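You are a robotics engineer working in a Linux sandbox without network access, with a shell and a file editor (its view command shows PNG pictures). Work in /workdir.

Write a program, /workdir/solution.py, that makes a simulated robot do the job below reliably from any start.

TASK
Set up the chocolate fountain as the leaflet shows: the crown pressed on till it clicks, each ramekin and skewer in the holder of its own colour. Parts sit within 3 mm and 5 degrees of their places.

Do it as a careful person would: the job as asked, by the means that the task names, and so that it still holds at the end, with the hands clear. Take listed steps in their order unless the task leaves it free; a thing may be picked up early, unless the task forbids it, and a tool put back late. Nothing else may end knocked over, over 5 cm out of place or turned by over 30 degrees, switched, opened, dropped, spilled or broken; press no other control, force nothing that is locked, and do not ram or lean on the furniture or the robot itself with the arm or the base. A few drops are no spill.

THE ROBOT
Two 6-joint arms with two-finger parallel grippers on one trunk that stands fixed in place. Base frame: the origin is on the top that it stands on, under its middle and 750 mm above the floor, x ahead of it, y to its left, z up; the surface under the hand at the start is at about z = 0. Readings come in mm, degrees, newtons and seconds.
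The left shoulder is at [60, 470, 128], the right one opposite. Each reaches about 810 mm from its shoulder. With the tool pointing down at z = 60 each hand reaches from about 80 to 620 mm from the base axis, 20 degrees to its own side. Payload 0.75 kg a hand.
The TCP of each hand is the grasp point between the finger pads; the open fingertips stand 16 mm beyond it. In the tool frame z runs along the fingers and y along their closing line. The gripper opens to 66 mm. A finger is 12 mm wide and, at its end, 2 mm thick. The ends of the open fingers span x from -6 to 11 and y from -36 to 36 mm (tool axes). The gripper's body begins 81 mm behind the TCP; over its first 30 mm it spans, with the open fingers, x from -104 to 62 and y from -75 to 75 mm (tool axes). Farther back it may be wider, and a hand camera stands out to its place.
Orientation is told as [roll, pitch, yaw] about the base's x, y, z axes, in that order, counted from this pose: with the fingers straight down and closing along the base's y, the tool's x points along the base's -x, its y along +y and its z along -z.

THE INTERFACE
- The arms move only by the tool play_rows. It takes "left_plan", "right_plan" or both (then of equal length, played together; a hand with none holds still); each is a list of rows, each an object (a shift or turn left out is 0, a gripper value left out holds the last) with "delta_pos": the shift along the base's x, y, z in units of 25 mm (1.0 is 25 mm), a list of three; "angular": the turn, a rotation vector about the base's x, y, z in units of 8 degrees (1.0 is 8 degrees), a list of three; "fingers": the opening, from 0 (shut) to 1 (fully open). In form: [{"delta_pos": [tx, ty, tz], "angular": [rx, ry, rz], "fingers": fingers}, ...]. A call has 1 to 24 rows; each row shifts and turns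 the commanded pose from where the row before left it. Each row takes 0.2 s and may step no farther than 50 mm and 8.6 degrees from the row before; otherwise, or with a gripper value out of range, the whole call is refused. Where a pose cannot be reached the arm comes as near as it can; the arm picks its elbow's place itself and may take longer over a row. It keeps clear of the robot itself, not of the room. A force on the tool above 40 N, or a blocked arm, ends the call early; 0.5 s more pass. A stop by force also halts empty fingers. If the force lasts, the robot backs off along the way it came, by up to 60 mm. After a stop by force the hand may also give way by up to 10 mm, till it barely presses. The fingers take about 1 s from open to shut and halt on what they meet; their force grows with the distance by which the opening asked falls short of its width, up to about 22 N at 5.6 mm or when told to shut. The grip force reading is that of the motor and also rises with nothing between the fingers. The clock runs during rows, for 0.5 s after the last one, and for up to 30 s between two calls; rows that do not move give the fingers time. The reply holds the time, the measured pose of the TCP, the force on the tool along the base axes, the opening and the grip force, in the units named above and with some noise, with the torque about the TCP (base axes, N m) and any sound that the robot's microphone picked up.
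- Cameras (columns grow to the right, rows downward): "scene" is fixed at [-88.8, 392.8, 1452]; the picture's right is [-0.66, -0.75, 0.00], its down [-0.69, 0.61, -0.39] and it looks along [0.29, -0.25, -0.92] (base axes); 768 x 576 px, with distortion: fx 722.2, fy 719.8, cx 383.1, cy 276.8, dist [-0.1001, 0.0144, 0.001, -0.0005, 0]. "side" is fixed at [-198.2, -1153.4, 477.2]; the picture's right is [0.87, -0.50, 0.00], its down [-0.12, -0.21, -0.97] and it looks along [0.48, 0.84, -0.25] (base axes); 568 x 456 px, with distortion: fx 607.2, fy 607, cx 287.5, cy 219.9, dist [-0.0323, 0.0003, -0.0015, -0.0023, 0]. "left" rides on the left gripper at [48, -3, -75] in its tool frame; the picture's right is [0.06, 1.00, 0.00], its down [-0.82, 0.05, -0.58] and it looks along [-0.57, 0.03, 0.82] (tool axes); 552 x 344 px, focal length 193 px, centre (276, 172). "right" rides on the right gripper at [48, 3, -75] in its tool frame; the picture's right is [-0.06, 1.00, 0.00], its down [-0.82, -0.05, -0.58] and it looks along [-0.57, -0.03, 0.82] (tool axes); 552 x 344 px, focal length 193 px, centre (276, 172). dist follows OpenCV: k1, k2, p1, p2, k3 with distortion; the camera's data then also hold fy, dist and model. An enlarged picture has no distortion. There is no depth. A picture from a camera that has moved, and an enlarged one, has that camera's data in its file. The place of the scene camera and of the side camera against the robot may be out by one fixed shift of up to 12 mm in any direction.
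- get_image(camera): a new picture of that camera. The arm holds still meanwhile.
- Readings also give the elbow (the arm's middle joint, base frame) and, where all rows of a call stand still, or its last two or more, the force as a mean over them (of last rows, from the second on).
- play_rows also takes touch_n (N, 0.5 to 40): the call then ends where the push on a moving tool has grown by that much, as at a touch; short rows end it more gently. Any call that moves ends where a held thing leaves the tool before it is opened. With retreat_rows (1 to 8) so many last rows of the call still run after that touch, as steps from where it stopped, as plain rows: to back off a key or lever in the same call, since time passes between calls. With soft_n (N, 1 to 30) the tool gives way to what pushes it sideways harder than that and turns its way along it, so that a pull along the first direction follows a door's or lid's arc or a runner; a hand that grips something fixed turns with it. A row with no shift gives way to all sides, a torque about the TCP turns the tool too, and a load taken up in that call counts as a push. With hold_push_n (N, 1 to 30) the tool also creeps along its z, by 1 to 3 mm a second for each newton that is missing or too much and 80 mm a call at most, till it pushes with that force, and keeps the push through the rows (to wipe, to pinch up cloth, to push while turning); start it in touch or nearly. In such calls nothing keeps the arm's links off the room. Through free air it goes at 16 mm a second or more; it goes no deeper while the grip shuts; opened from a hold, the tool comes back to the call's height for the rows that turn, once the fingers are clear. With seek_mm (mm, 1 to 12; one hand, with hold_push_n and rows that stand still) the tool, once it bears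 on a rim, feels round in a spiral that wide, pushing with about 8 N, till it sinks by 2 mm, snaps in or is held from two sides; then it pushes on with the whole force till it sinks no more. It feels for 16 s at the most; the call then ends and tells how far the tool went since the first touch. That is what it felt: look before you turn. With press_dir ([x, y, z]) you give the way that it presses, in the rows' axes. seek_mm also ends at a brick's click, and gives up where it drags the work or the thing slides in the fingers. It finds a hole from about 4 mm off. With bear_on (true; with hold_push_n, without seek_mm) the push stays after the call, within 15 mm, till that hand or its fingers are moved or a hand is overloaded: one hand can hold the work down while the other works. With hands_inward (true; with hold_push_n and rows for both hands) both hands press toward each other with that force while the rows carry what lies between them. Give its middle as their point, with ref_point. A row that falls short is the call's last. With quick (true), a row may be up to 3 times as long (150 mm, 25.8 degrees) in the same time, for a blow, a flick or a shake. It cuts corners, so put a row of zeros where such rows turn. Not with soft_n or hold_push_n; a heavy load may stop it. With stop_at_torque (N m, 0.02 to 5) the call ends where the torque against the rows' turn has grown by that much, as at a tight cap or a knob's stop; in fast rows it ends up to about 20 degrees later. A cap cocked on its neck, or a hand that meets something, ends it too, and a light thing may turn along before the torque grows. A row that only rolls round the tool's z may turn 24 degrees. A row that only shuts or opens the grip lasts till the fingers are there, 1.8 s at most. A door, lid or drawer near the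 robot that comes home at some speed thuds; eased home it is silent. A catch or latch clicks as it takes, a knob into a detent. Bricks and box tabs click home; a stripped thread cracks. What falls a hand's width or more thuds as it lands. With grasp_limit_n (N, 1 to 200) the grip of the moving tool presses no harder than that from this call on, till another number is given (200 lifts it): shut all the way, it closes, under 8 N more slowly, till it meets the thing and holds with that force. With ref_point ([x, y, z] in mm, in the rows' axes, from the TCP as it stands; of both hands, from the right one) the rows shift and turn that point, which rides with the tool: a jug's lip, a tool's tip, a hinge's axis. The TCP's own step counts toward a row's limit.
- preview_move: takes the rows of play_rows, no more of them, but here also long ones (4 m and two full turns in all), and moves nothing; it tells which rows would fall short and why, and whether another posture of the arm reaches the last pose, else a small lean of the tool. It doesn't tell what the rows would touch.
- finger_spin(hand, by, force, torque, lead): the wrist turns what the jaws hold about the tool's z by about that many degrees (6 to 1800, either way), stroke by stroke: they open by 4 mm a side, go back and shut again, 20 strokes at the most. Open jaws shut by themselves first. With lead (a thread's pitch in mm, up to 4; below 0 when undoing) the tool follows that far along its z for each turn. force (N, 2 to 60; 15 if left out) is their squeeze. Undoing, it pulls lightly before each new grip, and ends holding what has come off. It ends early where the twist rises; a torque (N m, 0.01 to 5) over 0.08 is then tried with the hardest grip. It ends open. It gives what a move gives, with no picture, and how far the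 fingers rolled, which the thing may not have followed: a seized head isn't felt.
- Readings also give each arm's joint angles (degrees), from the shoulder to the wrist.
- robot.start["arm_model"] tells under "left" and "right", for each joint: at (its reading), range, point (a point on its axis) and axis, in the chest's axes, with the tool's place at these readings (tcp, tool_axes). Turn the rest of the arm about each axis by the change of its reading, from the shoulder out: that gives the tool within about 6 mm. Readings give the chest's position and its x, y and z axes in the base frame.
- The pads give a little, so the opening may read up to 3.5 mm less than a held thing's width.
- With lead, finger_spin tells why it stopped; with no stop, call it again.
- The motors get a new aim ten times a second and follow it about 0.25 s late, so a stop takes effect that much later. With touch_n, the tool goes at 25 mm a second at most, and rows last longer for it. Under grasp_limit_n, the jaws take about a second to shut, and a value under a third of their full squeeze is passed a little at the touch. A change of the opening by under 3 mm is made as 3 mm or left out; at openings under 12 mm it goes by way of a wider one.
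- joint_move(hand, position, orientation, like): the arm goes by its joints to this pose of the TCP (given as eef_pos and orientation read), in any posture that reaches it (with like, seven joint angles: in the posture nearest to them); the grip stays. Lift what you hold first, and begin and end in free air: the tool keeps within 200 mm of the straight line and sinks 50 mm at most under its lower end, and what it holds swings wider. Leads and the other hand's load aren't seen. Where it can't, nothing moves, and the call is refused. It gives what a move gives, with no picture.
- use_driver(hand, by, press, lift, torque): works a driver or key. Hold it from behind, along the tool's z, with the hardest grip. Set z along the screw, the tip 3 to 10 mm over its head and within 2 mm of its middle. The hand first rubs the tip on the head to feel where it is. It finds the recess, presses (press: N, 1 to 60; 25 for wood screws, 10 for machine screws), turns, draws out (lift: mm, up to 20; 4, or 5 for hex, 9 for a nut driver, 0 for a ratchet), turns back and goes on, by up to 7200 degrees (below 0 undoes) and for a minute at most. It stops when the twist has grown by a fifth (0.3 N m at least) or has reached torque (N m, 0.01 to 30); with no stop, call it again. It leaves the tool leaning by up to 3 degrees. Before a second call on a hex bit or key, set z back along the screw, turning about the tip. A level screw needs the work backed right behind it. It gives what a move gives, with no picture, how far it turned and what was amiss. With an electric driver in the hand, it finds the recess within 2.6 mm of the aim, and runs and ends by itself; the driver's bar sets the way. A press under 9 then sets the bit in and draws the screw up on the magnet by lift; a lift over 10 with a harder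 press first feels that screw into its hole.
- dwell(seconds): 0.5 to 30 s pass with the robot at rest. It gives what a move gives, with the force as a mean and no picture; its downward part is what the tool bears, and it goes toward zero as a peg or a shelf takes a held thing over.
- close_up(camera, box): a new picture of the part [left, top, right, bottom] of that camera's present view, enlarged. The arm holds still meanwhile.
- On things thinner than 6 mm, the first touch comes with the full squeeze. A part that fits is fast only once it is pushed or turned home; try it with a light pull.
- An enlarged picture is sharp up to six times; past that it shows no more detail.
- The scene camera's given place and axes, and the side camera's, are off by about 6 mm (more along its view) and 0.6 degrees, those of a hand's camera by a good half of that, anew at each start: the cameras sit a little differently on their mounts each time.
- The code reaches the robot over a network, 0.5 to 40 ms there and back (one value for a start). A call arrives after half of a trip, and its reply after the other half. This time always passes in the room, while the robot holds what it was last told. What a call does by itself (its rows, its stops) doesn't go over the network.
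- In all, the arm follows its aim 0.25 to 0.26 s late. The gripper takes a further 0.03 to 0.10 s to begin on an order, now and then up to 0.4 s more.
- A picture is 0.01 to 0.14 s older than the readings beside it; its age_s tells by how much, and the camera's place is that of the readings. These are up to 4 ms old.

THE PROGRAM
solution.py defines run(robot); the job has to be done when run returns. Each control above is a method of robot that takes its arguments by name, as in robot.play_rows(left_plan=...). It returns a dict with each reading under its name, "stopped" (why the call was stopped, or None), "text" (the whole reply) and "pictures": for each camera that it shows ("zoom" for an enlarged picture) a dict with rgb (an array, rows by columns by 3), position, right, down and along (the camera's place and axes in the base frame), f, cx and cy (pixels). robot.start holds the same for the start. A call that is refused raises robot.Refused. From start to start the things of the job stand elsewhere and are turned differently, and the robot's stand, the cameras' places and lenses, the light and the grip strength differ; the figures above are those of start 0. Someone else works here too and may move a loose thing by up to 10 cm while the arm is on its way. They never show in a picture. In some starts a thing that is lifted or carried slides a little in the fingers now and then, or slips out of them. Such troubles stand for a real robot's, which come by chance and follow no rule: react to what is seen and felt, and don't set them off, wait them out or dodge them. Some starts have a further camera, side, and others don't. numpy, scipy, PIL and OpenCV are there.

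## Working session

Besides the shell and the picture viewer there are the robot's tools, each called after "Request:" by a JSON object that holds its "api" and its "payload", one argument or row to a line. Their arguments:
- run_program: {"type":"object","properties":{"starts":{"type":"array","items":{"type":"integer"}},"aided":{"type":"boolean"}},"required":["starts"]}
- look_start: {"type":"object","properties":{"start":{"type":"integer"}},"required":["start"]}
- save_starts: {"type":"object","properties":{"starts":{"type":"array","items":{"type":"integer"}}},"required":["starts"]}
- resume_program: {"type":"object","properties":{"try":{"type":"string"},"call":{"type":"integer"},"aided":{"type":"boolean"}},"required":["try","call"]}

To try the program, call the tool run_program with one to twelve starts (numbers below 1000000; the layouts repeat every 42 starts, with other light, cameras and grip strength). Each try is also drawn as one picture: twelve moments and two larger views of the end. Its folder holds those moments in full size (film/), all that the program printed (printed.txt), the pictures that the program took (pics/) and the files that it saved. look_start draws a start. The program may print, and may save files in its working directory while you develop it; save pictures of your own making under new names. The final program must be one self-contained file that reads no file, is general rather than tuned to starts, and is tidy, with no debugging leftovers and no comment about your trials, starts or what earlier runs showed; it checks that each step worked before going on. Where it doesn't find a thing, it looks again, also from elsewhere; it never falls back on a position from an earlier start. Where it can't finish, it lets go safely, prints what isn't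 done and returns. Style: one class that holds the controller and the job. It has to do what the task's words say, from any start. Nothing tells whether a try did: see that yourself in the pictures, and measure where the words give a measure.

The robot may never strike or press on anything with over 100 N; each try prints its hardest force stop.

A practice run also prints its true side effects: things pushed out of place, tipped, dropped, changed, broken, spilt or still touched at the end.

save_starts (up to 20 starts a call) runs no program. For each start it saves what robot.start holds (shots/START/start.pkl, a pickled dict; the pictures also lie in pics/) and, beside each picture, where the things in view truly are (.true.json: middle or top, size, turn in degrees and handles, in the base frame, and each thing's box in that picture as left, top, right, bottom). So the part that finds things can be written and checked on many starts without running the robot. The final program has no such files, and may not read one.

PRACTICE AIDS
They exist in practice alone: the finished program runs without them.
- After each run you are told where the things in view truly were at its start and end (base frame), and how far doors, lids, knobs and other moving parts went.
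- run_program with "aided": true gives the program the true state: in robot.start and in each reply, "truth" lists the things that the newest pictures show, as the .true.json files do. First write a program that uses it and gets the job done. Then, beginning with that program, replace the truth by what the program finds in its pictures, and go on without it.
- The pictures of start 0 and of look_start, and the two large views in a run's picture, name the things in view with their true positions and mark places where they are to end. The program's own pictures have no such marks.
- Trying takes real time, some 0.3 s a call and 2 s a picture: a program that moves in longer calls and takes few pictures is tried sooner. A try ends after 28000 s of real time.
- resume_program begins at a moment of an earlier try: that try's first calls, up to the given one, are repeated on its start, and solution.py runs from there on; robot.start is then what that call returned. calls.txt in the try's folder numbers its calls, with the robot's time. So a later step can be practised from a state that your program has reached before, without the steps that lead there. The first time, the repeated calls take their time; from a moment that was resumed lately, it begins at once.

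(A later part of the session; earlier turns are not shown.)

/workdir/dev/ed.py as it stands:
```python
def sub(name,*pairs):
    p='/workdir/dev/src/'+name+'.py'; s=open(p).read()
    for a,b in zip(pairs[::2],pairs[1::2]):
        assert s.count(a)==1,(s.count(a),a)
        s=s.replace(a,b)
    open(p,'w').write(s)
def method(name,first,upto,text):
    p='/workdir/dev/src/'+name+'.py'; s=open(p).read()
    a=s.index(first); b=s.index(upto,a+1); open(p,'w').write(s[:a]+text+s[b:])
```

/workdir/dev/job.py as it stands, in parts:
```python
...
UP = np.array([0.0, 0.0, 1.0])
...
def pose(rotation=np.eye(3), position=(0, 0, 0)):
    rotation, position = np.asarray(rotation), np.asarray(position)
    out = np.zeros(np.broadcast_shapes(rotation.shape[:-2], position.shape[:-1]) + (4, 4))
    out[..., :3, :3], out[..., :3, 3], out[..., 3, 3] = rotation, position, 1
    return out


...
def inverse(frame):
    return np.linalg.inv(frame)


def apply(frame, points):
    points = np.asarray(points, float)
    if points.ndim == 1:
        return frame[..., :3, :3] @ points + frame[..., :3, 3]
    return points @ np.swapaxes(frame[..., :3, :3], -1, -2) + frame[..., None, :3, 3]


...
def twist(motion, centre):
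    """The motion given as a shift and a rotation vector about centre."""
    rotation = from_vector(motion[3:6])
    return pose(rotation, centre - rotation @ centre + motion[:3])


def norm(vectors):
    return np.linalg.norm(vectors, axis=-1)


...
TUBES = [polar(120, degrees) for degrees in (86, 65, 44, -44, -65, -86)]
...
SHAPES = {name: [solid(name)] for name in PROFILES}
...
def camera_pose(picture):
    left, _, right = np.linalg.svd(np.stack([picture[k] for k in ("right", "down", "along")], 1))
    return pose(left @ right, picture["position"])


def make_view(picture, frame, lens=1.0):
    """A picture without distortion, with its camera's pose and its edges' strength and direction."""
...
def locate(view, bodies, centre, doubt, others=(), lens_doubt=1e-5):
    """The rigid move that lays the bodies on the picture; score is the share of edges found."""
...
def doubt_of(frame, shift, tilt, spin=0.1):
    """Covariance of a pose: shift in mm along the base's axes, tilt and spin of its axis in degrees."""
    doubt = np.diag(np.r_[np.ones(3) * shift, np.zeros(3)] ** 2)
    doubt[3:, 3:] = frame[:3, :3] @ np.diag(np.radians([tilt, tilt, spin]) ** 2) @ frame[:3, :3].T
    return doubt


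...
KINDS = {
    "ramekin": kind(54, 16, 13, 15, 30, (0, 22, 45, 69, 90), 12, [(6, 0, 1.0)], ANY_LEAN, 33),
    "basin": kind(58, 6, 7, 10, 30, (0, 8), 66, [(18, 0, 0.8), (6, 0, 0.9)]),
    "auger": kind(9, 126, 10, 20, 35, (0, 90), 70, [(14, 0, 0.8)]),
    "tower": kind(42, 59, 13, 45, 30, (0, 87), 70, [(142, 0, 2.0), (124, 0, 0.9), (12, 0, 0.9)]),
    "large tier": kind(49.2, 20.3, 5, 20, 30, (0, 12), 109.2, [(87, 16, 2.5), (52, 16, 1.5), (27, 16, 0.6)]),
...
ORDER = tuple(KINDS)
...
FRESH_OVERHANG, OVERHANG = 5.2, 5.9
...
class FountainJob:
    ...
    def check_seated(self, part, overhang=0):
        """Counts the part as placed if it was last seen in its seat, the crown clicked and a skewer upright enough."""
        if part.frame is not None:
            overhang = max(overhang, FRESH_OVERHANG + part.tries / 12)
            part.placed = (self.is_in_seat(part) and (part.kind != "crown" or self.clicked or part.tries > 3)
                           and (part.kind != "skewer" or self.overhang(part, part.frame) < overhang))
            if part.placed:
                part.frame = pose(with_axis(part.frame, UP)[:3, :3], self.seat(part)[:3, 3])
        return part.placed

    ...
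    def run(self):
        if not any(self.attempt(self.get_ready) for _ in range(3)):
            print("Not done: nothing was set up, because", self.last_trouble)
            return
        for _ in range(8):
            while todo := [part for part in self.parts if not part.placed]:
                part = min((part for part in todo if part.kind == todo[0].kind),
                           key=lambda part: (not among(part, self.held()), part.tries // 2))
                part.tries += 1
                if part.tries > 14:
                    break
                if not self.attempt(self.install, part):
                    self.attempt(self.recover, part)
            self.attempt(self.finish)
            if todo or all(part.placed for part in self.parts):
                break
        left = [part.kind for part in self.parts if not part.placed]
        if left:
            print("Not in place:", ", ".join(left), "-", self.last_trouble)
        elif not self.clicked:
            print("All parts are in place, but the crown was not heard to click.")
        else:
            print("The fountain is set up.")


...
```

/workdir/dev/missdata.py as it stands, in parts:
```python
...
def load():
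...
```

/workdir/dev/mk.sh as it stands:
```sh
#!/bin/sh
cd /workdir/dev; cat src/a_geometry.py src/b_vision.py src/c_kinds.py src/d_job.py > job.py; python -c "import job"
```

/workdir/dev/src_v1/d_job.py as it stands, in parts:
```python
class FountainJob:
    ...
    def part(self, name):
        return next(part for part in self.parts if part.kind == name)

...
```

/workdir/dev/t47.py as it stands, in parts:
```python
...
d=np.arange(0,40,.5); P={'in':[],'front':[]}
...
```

View /workdir/dev/final_views.png

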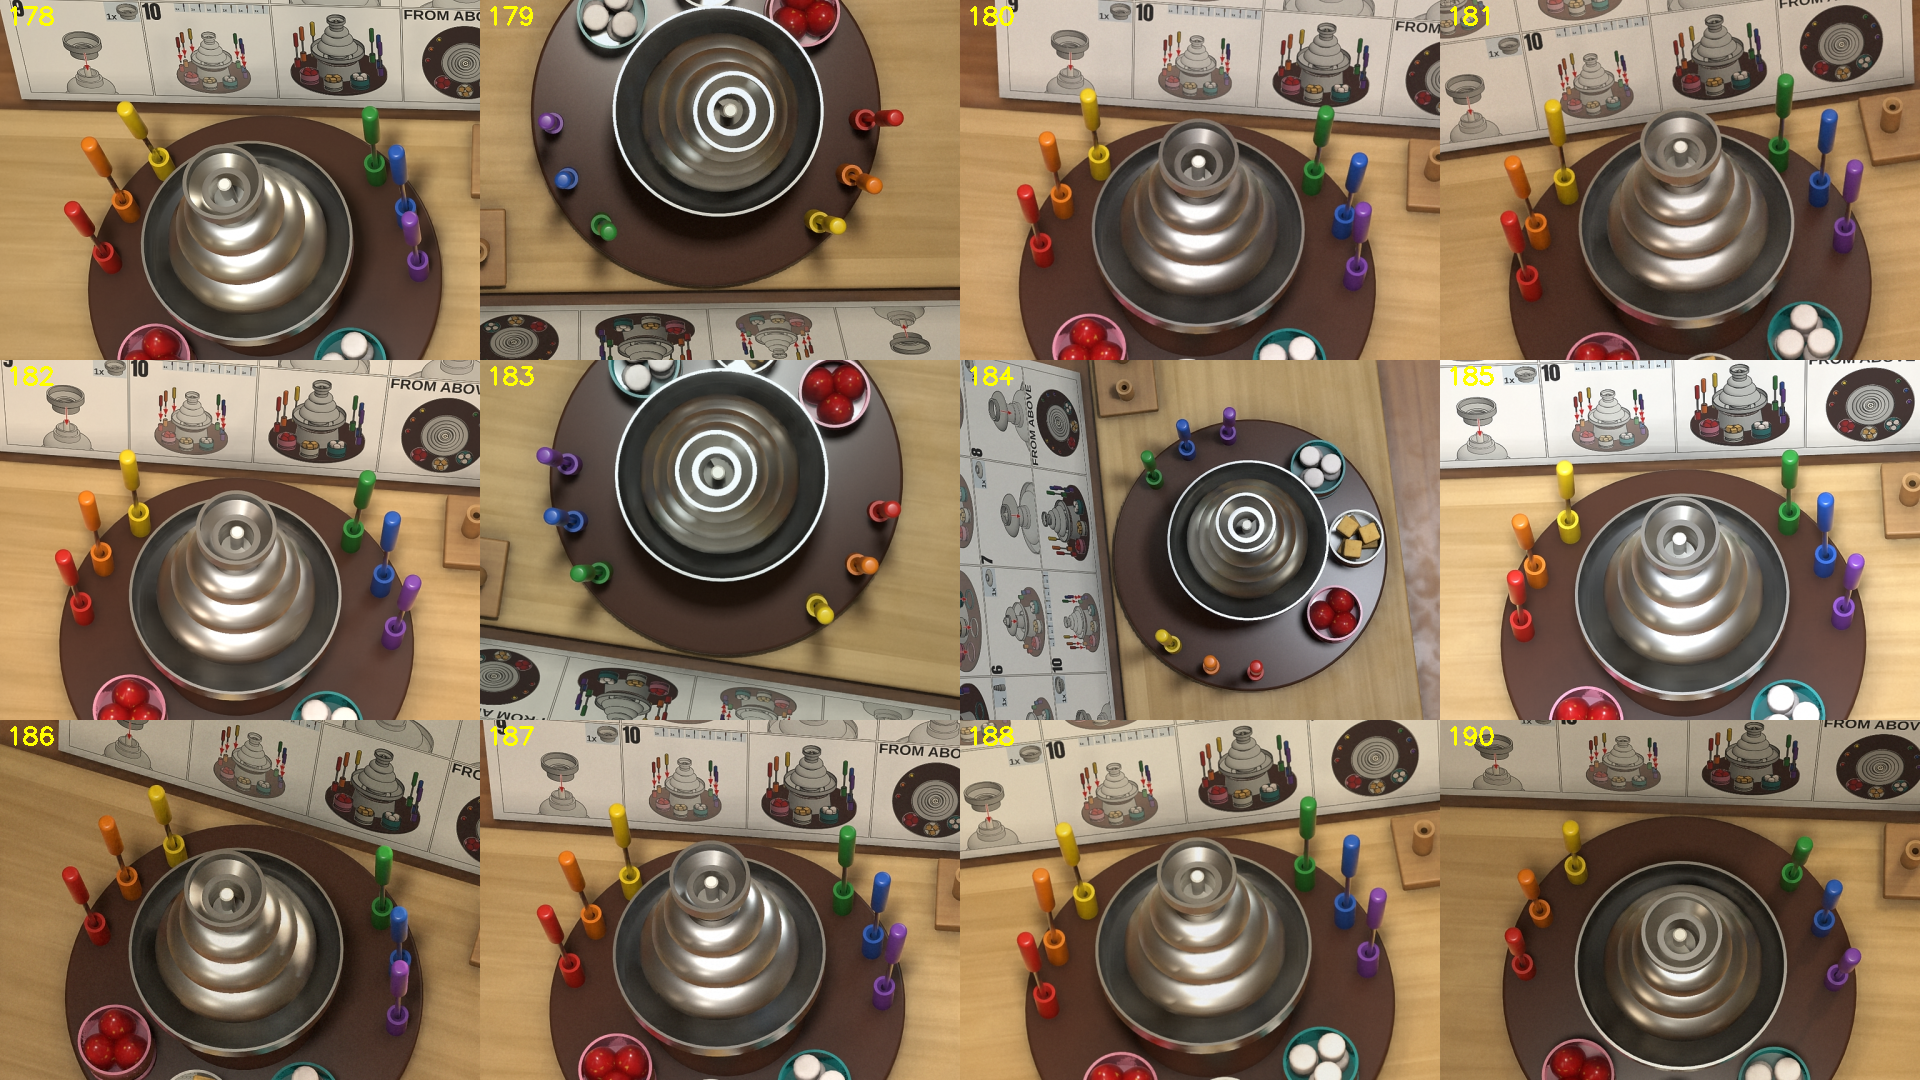

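```bash
cd /workdir/dev; head -c 400 $(ls ../shots/0/pics/*scene*.true.json | head -1); echo; cat > /tmp/fine.py <<'EOF'
import sys; sys.path.insert(0,'/workdir/dev')
import glob,json,os,numpy as np,cv2
from job import *
np.set_printoptions(precision=1,suppress=True,linewidth=200)
def pics(d):
    out=[]
    for f in sorted(glob.glob(d+'/pics/*_zoom.json'),key=lambda f:int(os.path.basename(f).split('_')[0])):
        p=json.load(open(f))
        if p['position'][2]>900: out.append((f,p))
    return out
def go(d,xy,only_last=False,since=700):
    B0=pose(position=(*xy,12)); fix=np.eye(4); L=[x for x in pics(d) if int(os.path.basename(x[0]).split('_')[0])>since or only_last]
    last=L[-1][1]
    L=[x for x in L if abs(x[1]['f']-last['f'])<5 and abs(x[1]['cx']-last['cx'])<5]
    for f,p in L[-1:] if only_last else L:
        p['rgb']=cv2.imread(f[:-4]+'png')[...,::-1].copy()
        sk=[(SHAPES['skewer'],B0@pose(position=t+12*UP)) for t in TUBES]
        stack=[(SHAPES[k],B0@pose(position=KINDS[k].seat*UP)) for k in ORDER[1:8]]
        for sd in (12,3,1):
            view=make_view(p,fix@camera_pose(p))
            g=locate(view,[(SHAPES['base'],B0)],B0[:3,3],doubt_of(B0,(sd,sd,sd),.03,.7),stack+sk)
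            eye=view.frame[:3,3]; a=(g.move@B0)[:3,3]-eye; b=B0[:3,3]-eye
            R=twist(np.r_[0,0,0,np.cross(a,b)/norm(a)/norm(b)],eye)
            fix=(inverse(g.move) if sd==1 else inverse(R@g.move)@R)@fix
        view=make_view(p,fix@camera_pose(p)); row=[]
        for t in TUBES:
            F=B0@pose(position=t+12*UP)
            h=locate(view,[(SHAPES['skewer'],F)],apply(F,15*UP),doubt_of(F,.1,2.5),stack+[(SHAPES['base'],B0)])
            row.append(norm(apply(inverse(F)@h.move@F,128*UP)[:2]) if h.score>.45 else np.nan)
        s=''
        if only_last:
            for i,k in enumerate(ORDER[1:8]):
                if k in('auger','tower'): continue
                F=stack[i][1]; h=locate(view,[stack[i]],F[:3,3],doubt_of(F,(2,2,.1),.05),stack[:i]+stack[i+1:])
                s+=' %s %s(%.2f)'%(k[:3],h.motion[:2].round(1),h.score)
        print(d[-3:],os.path.basename(f)[:4],'%.2f'%g.score,'top',np.array(row),s,flush=True)
go('/workdir/runs/058_start184',(347,71),True)
go('/workdir/runs/057_start180',(397,21),True)
go('/workdir/runs/057_start178',(347,71),True)
go('/workdir/runs/058_start185',(297,71))
EOF
timeout 200 python /tmp/fine.py
```

```text
{"time_s": 0.0, "things": [{"name": "fountain base", "centre": [397.0, 71.0, 54.0], "size": [276.0, 276.0, 84.0], "yaw": -90.0, "tilt": 0, "foot_top_z": [12.0, 96.0], "box": [278, 228, 408, 352]}, {"name": "fountain basin", "centre": [456.0, 308.0, 32.0], "size": [152.0, 152.0, 40.0], "yaw": -90.0, "tilt": 0, "foot_top_z": [12.0, 52.0], "box": [197, 299, 273, 372]}, {"name": "auger", "centre": [49
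184 909_ 0.58 top [2.7 4.3 4.3 1.8 2.6 5.8]  bas [0.8 0.1](0.61) lar [ 1.3 -0.7](0.75) med [ 1.1 -0.8](0.66) sma [ 1.2 -0.2](0.75) cro [ 0.1 -0.2](0.51)
180 1076 0.67 top [5.4 5.3 4.5 4.  3.9 6.1]  bas [1.1 0.1](0.83) lar [2.4 0. ](0.43) med [ 1.4 -0.1](0.69) sma [0.8 0.2](0.77) cro [1.4 0.2](0.44)
178 1101 0.69 top [1.6 6.4 5.  3.6 6.1 2.4]  bas [-0.2  0.3](0.81) lar [-0.6 -0.7](0.59) med [-0.2 -0.3](0.76) sma [ 0.3 -0.4](0.74) cro [ 0.2 -0.8](0.38)
185 852_ 0.70 top [5.8 7.4 4.4 4.2 6.1 3.3] 
185 984_ 0.71 top [6.2 4.8 5.4 7.6 7.1 3.3] 
185 1155 0.71 top [7.  6.  3.7 4.5 3.7 3.4] 
185 1296 0.71 top [5.9 4.1 3.7 5.5 4.4 3.5] 
185 1318 0.71 top [6.5 4.2 6.1 5.6 4.6 3.5] 
185 1468 0.71 top [6.4 4.6 5.1 6.6 5.3 3.5] 
185 1502 0.71 top [6.5 4.7 5.1 4.  5.4 3.6] 
185 1529 0.72 top [6.9 4.9 5.1 3.4 5.7 3.5] 
```

```bash
cat > /tmp/e5.py <<'EOF'
import sys; sys.path.insert(0,'/workdir/dev')
from ed import *
sub('d_job','overhang = max(overhang, FRESH_OVERHANG + part.tries / 12)','overhang = max(overhang, FRESH_OVERHANG + min(part.tries / 12, 0.9))',
'''        for _ in range(8):
            while todo''','''        for _ in range(14):
            while todo''',
'if part.tries > 14:','if part.tries > 20:')
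EOF
cd /workdir/dev && python /tmp/e5.py && ./mk.sh && diff job.py solution_057.py; cp job.py ../solution.py; cp job.py solution_059.py; grep -n "tries" job.py | cut -c1-140
```

```text
2047c2047
<             overhang = max(overhang, FRESH_OVERHANG + min(part.tries / 12, 0.9))
---
>             overhang = max(overhang, FRESH_OVERHANG + part.tries / 12)
2178c2178
<         for _ in range(14):
---
>         for _ in range(8):
2183c2183
<                 if part.tries > 20:
---
>                 if part.tries > 14:
702:# Aims for the tries at a narrow place, in mm away from the shoulder and across.
1359:        if part.kind == "skewer" and part.tries < 5:
1361:        elif part.backdrop or part.tries > 1:
1507:                                 spot=None, placed=False, tries=0, backdrop=None, trust=0))
1799:            if self.tool(arm)[2, 3] < start[2, 3] + 14 - part.tries / 2:
1806:        if slide > 3 and part.kind not in ("auger", "tower", "skewer") and part.tries < 6:
1918:        """Lines the part up over a narrow place and lowers it in; backs off and tries again if it sticks."""
1979:            if part.tries < 7:
2047:            overhang = max(overhang, FRESH_OVERHANG + min(part.tries / 12, 0.9))
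2048:            part.placed = (self.is_in_seat(part) and (part.kind != "crown" or self.clicked or part.tries > 3)
2102:            elif part.tries % 2 == 0 and arm.grip is KINDS["skewer"]:
2104:            elif self.stance is None and part.tries > 1 or part.tries % (6 if part.kind == "skewer" else 2) == 0:
2109:            if part.tries % 3 == 0 and part.trust < CERTAIN + 0.05:
2150:                if lost is not part and lost.frame is None and lost.tries < 2:
2151:                    lost.tries += not self.attempt(self.find_again, lost)
2181:                           key=lambda part: (not among(part, self.held()), part.tries // 2))
2182:                part.tries += 1
2183:                if part.tries > 20:
```

Request:
{"api": "run_program", "payload": {
  "starts": [191,192,193,194,196,198]
}}

```text
start 191: the program ran to its end; ended at 2341 s after 1936 calls; force stops 0; side effects: none; picture: runs/059_start191/film.png
truly, at the start (base frame, mm): fountain base middle [397.0, 21.0, 54.0], turned -90.0 degrees; fountain basin middle [456.0, 258.0, 32.0], turned -90.0 degrees; auger middle [497.0, 393.0, 95.0], turned -90.0 degrees; fountain tower middle [409.0, -165.0, 77.0], turned 3.0 degrees; large tier middle [281.0, 362.0, 27.0], turned 80.0 degrees; medium tier middle [305.0, 233.0, 25.0], turned -90.0 degrees; small tier middle [419.0, -255.0, 24.0], turned -4.0 degrees; strawberry ramekin middle [293.0, -196.0, 34.0], turned 5.0 degrees; sponge ramekin middle [200.0, -291.0, 27.0], turned -83.0 degrees; marshmallow ramekin middle [263.0, -389.0, 34.0], turned 68.0 degrees; dipping skewer middle [505.0, -193.0, 88.0], turned -90.0 degrees; dipping skewer middle [502.0, -352.0, 88.0], turned -90.0 degrees; dipping skewer middle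 [502.0, -274.0, 88.0], turned -90.0 degrees; dipping skewer middle [505.0, -158.0, 88.0], turned -90.0 degrees; dipping skewer middle [506.0, -311.0, 88.0], turned -90.0 degrees; dipping skewer middle [505.0, -236.0, 88.0], turned -90.0 degrees
truly, at the end (base frame, mm): fountain base middle [397.0, 21.0, 54.0], turned -90.0 degrees; fountain basin middle [398.0, 20.0, 98.0], turned -108.0 degrees; auger middle [397.0, 21.0, 153.0], turned -129.0 degrees; fountain tower middle [398.0, 20.0, 147.0], turned 103.0 degrees; large tier middle [398.0, 20.0, 136.0], turned 70.0 degrees; medium tier middle [398.0, 20.0, 165.0], turned -68.0 degrees; small tier middle [397.0, 20.0, 191.0], turned 29.0 degrees; strawberry ramekin middle [321.0, 95.0, 46.0], turned -46.0 degrees; sponge ramekin middle [292.0, 21.0, 46.0], turned 71.0 degrees; marshmallow ramekin middle [321.0, -53.0, 46.0], turned 108.0 degrees; dipping skewer middle [404.0, 142.0, 88.0], turned 24.0 degrees; dipping skewer middle [447.0, 129.0, 88.0], turned 44.0 degrees; dipping skewer middle [481.0, 107.0, 88.0], turned 43.0 degrees; dipping skewer middle [482.0, -64.0, 88.0], turned -135.0 degrees; dipping skewer middle [446.0, -86.0, 88.0], turned -80.0 degrees; dipping skewer middle [406.0, -100.0, 88.0], turned -127.0 degrees
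Not in place: skewer - the fingers don't get round the skewer

start 192: the program ran to its end; ended at 1049 s after 834 calls; force stops 0; side effects: none; picture: runs/059_start192/film.png
truly, at the start (base frame, mm): fountain base middle [341.0, 63.0, 54.0], turned -90.0 degrees; fountain basin middle [398.0, 300.0, 32.0], turned -90.0 degrees; auger middle [438.0, 436.0, 95.0], turned -90.0 degrees; fountain tower middle [356.0, -137.0, 77.0], turned -90.0 degrees; large tier middle [247.0, 489.0, 25.0], turned 65.0 degrees; medium tier middle [247.0, 274.0, 25.0], turned -90.0 degrees; small tier middle [405.0, -393.0, 12.0], turned -90.0 degrees; strawberry ramekin middle [235.0, -143.0, 34.0], turned -167.0 degrees; sponge ramekin middle [196.0, -234.0, 34.0], turned 87.0 degrees; marshmallow ramekin middle [231.0, -324.0, 34.0], turned 44.0 degrees; dipping skewer middle [450.0, -151.0, 88.0], turned -90.0 degrees; dipping skewer middle [449.0, -309.0, 88.0], turned -90.0 degrees; dipping skewer middle [448.0, -231.0, 88.0], turned -90.0 degrees; dipping skewer middle [450.0, -116.0, 88.0], turned -90.0 degrees; dipping skewer middle [453.0, -269.0, 88.0], turned -89.0 degrees; dipping skewer middle [451.0, -193.0, 88.0], turned -90.0 degrees
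truly, at the end (base frame, mm): fountain base middle [341.0, 63.0, 54.0], turned -90.0 degrees; fountain basin middle [340.0, 64.0, 98.0], turned -116.0 degrees; auger middle [341.0, 63.0, 153.0], turned -136.0 degrees; fountain tower middle [340.0, 63.0, 147.0], turned -90.0 degrees; large tier middle [339.0, 63.0, 136.0], turned -44.0 degrees; medium tier middle [340.0, 63.0, 165.0], turned -97.0 degrees; small tier middle [339.0, 64.0, 191.0], turned -130.0 degrees; strawberry ramekin middle [264.0, 136.0, 46.0], turned -156.0 degrees; sponge ramekin middle [236.0, 62.0, 46.0], turned 77.0 degrees; marshmallow ramekin middle [267.0, -10.0, 46.0], turned 64.0 degrees; dipping skewer middle [347.0, 184.0, 88.0], turned -5.0 degrees; dipping skewer middle [392.0, 171.0, 88.0], turned 29.0 degrees; dipping skewer middle [425.0, 149.0, 88.0], turned 40.0 degrees; dipping skewer middle [427.0, -21.0, 88.0], turned -121.0 degrees; dipping skewer middle [391.0, -47.0, 88.0], turned -68.0 degrees; dipping skewer middle [349.0, -59.0, 88.0], turned -68.0 degrees
The fountain is set up.

start 193: the program ran to its end; ended at 1123 s after 881 calls; force stops 0; side effects: none; picture: runs/059_start193/film.png
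truly, at the start (base frame, mm): fountain base middle [347.0, 71.0, 54.0], turned -90.0 degrees; fountain basin middle [406.0, 308.0, 32.0], turned -90.0 degrees; auger middle [447.0, 443.0, 95.0], turned -90.0 degrees; fountain tower middle [360.0, -129.0, 77.0], turned -90.0 degrees; large tier middle [333.0, 501.0, 25.0], turned 86.0 degrees; medium tier middle [188.0, 363.0, 24.0], turned 8.0 degrees; small tier middle [360.0, -217.0, 24.0], turned -90.0 degrees; strawberry ramekin middle [155.0, -229.0, 27.0], turned 93.0 degrees; sponge ramekin middle [277.0, -192.0, 34.0], turned 67.0 degrees; marshmallow ramekin middle [239.0, -326.0, 34.0], turned 56.0 degrees; dipping skewer middle [455.0, -144.0, 88.0], turned -90.0 degrees; dipping skewer middle [452.0, -302.0, 88.0], turned -90.0 degrees; dipping skewer middle [452.0, -224.0, 88.0], turned -90.0 degrees; dipping skewer middle [455.0, -108.0, 88.0], turned -90.0 degrees; dipping skewer middle [456.0, -262.0, 88.0], turned -90.0 degrees; dipping skewer middle [455.0, -186.0, 88.0], turned -90.0 degrees
truly, at the end (base frame, mm): fountain base middle [347.0, 71.0, 54.0], turned -90.0 degrees; fountain basin middle [348.0, 71.0, 98.0], turned -120.0 degrees; auger middle [348.0, 71.0, 153.0], turned -136.0 degrees; fountain tower middle [349.0, 71.0, 147.0], turned -78.0 degrees; large tier middle [350.0, 71.0, 136.0], turned 6.0 degrees; medium tier middle [349.0, 71.0, 165.0], turned 139.0 degrees; small tier middle [349.0, 71.0, 191.0], turned -39.0 degrees; strawberry ramekin middle [273.0, 145.0, 46.0], turned -58.0 degrees; sponge ramekin middle [243.0, 72.0, 46.0], turned 68.0 degrees; marshmallow ramekin middle [272.0, -2.0, 46.0], turned 86.0 degrees; dipping skewer middle [357.0, 189.0, 88.0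], turned 9.0 degrees; dipping skewer middle [400.0, 180.0, 88.0], turned 31.0 degrees; dipping skewer middle [434.0, 154.0, 88.0], turned 41.0 degrees; dipping skewer middle [432.0, -14.0, 88.0], turned -122.0 degrees; dipping skewer middle [397.0, -40.0, 88.0], turned -68.0 degrees; dipping skewer middle [357.0, -46.0, 88.0], turned -68.0 degrees
The fountain is set up.

start 194: the program ran to its end; ended at 2674 s after 2148 calls; force stops 0; side effects: none; picture: runs/059_start194/film.png
truly, at the start (base frame, mm): fountain base middle [367.0, 40.0, 54.0], turned -93.0 degrees; fountain basin middle [437.0, 274.0, 32.0], turned -93.0 degrees; auger middle [485.0, 407.0, 95.0], turned -93.0 degrees; fountain tower middle [389.0, -144.0, 77.0], turned 9.0 degrees; large tier middle [253.0, 405.0, 27.0], turned -176.0 degrees; medium tier middle [285.0, 257.0, 25.0], turned -93.0 degrees; small tier middle [366.0, -248.0, 24.0], turned -93.0 degrees; strawberry ramekin middle [279.0, -151.0, 34.0], turned -93.0 degrees; sponge ramekin middle [251.0, -280.0, 34.0], turned 4.0 degrees; marshmallow ramekin middle [275.0, -420.0, 27.0], turned 0.0 degrees; dipping skewer middle [464.0, -179.0, 88.0], turned -93.0 degrees; dipping skewer middle [454.0, -337.0, 88.0], turned -93.0 degrees; dipping skewer middle [458.0, -260.0, 88.0], turned -93.0 degrees; dipping skewer middle [466.0, -144.0, 88.0], turned -93.0 degrees; dipping skewer middle [460.0, -297.0, 88.0], turned -93.0 degrees; dipping skewer middle [462.0, -222.0, 88.0], turned -93.0 degrees
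truly, at the end (base frame, mm): fountain base middle [377.0, 34.0, 54.0], turned -99.0 degrees; fountain basin middle [376.0, 34.0, 98.0], turned -121.0 degrees; auger middle [377.0, 34.0, 153.0], turned -140.0 degrees; fountain tower middle [376.0, 34.0, 147.0], turned 7.0 degrees; large tier middle [375.0, 34.0, 136.0], turned 114.0 degrees; medium tier middle [375.0, 34.0, 165.0], turned -115.0 degrees; small tier middle [375.0, 34.0, 191.0], turned -42.0 degrees; strawberry ramekin middle [314.0, 117.0, 46.0], turned -81.0 degrees; sponge ramekin middle [274.0, 50.0, 46.0], turned -5.0 degrees; marshmallow ramekin middle [292.0, -27.0, 46.0], turned -153.0 degrees; dipping skewer middle [404.0, 149.0, 88.0], turned 39.0 degrees; dipping skewer middle [445.0, 132.0, 88.0], turned 111.0 degrees; dipping skewer middle [405.0, 132.0, 30.0], turned 65.0 degrees; dipping skewer middle [448.0, -63.0, 88.0], turned -134.0 degrees; dipping skewer middle [410.0, -80.0, 88.0], turned -78.0 degrees; dipping skewer middle [367.0, -86.0, 88.0], turned -80.0 degrees
Not in place: skewer - the skewer is not where it was

start 196: the program ran to its end; ended at 4350 s after 1651 calls; force stops 0; side effects: none; picture: runs/059_start196/film.png
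truly, at the start (base frame, mm): fountain base middle [347.0, 71.0, 54.0], turned -90.0 degrees; fountain basin middle [406.0, 308.0, 32.0], turned -90.0 degrees; auger middle [447.0, 443.0, 95.0], turned -90.0 degrees; fountain tower middle [338.0, -136.0, 77.0], turned 93.0 degrees; large tier middle [246.0, 495.0, 25.0], turned -135.0 degrees; medium tier middle [216.0, 327.0, 25.0], turned -106.0 degrees; small tier middle [360.0, -217.0, 24.0], turned -90.0 degrees; strawberry ramekin middle [268.0, -124.0, 34.0], turned -90.0 degrees; sponge ramekin middle [273.0, -258.0, 34.0], turned 133.0 degrees; marshmallow ramekin middle [266.0, -396.0, 27.0], turned 9.0 degrees; dipping skewer middle [455.0, -143.0, 88.0], turned -90.0 degrees; dipping skewer middle [452.0, -302.0, 88.0], turned -90.0 degrees; dipping skewer middle [452.0, -224.0, 88.0], turned -90.0 degrees; dipping skewer middle [455.0, -108.0, 88.0], turned -90.0 degrees; dipping skewer middle [456.0, -261.0, 88.0], turned -90.0 degrees; dipping skewer middle [455.0, -186.0, 88.0], turned -90.0 degrees
truly, at the end (base frame, mm): fountain base middle [347.0, 71.0, 54.0], turned -90.0 degrees; fountain basin middle [347.0, 72.0, 98.0], turned -170.0 degrees; auger middle [447.0, 444.0, 95.0], turned -91.0 degrees; fountain tower middle [338.0, -136.0, 77.0], turned 93.0 degrees; large tier middle [245.0, 495.0, 25.0], turned -135.0 degrees; medium tier middle [216.0, 327.0, 25.0], turned -106.0 degrees; small tier middle [360.0, -217.0, 24.0], turned -90.0 degrees; strawberry ramekin middle [272.0, 144.0, 46.0], turned -79.0 degrees; sponge ramekin middle [242.0, 71.0, 46.0], turned 133.0 degrees; marshmallow ramekin middle [272.0, -1.0, 46.0], turned 141.0 degrees; dipping skewer middle [455.0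, -143.0, 88.0], turned -90.0 degrees; dipping skewer middle [452.0, -302.0, 88.0], turned -90.0 degrees; dipping skewer middle [452.0, -224.0, 88.0], turned -90.0 degrees; dipping skewer middle [455.0, -108.0, 88.0], turned -90.0 degrees; dipping skewer middle [456.0, -261.0, 88.0], turned -90.0 degrees; dipping skewer middle [455.0, -186.0, 88.0], turned -90.0 degrees
Not in place: auger, tower, large tier, medium tier, small tier, crown, skewer, skewer, skewer, skewer, skewer, skewer - the auger can't be found

start 198: the program ran to its end; ended at 1209 s after 907 calls; force stops 1, the hardest at 41 N; side effects: none; picture: runs/059_start198/film.png
truly, at the start (base frame, mm): fountain base middle [347.0, 71.0, 54.0], turned -90.0 degrees; fountain basin middle [406.0, 308.0, 32.0], turned -90.0 degrees; auger middle [447.0, 443.0, 95.0], turned -90.0 degrees; fountain tower middle [360.0, -129.0, 77.0], turned -90.0 degrees; large tier middle [307.0, 426.0, 27.0], turned -90.0 degrees; medium tier middle [188.0, 303.0, 24.0], turned -2.0 degrees; small tier middle [451.0, -387.0, 12.0], turned 164.0 degrees; strawberry ramekin middle [177.0, -264.0, 28.0], turned 108.0 degrees; sponge ramekin middle [278.0, -243.0, 34.0], turned 16.0 degrees; marshmallow ramekin middle [263.0, -134.0, 34.0], turned -131.0 degrees; dipping skewer middle [455.0, -143.0, 88.0], turned -90.0 degrees; dipping skewer middle [452.0, -302.0, 88.0], turned -90.0 degrees; dipping skewer middle [452.0, -224.0, 88.0], turned -90.0 degrees; dipping skewer middle [455.0, -108.0, 88.0], turned -90.0 degrees; dipping skewer middle [456.0, -261.0, 88.0], turned -90.0 degrees; dipping skewer middle [455.0, -186.0, 88.0], turned -90.0 degrees
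truly, at the end (base frame, mm): fountain base middle [347.0, 71.0, 54.0], turned -90.0 degrees; fountain basin middle [347.0, 70.0, 98.0], turned -109.0 degrees; auger middle [347.0, 71.0, 153.0], turned -139.0 degrees; fountain tower middle [348.0, 69.0, 147.0], turned -82.0 degrees; large tier middle [348.0, 69.0, 136.0], turned -129.0 degrees; medium tier middle [348.0, 69.0, 165.0], turned 21.0 degrees; small tier middle [348.0, 69.0, 191.0], turned 132.0 degrees; strawberry ramekin middle [271.0, 144.0, 46.0], turned 97.0 degrees; sponge ramekin middle [241.0, 70.0, 46.0], turned 15.0 degrees; marshmallow ramekin middle [271.0, -2.0, 46.0], turned -121.0 degrees; dipping skewer middle [354.0, 192.0, 88.0], turned 24.0 degrees; dipping skewer middle [398.0, 182.0, 88.0], turned 26.0 degrees; dipping skewer middle [432.0, 156.0, 88.0], turned 41.0 degrees; dipping skewer middle [432.0, -14.0, 88.0], turned -121.0 degrees; dipping skewer middle [396.0, -39.0, 88.0], turned -69.0 degrees; dipping skewer middle [354.0, -50.0, 88.0], turned -59.0 degrees
The fountain is set up.
```

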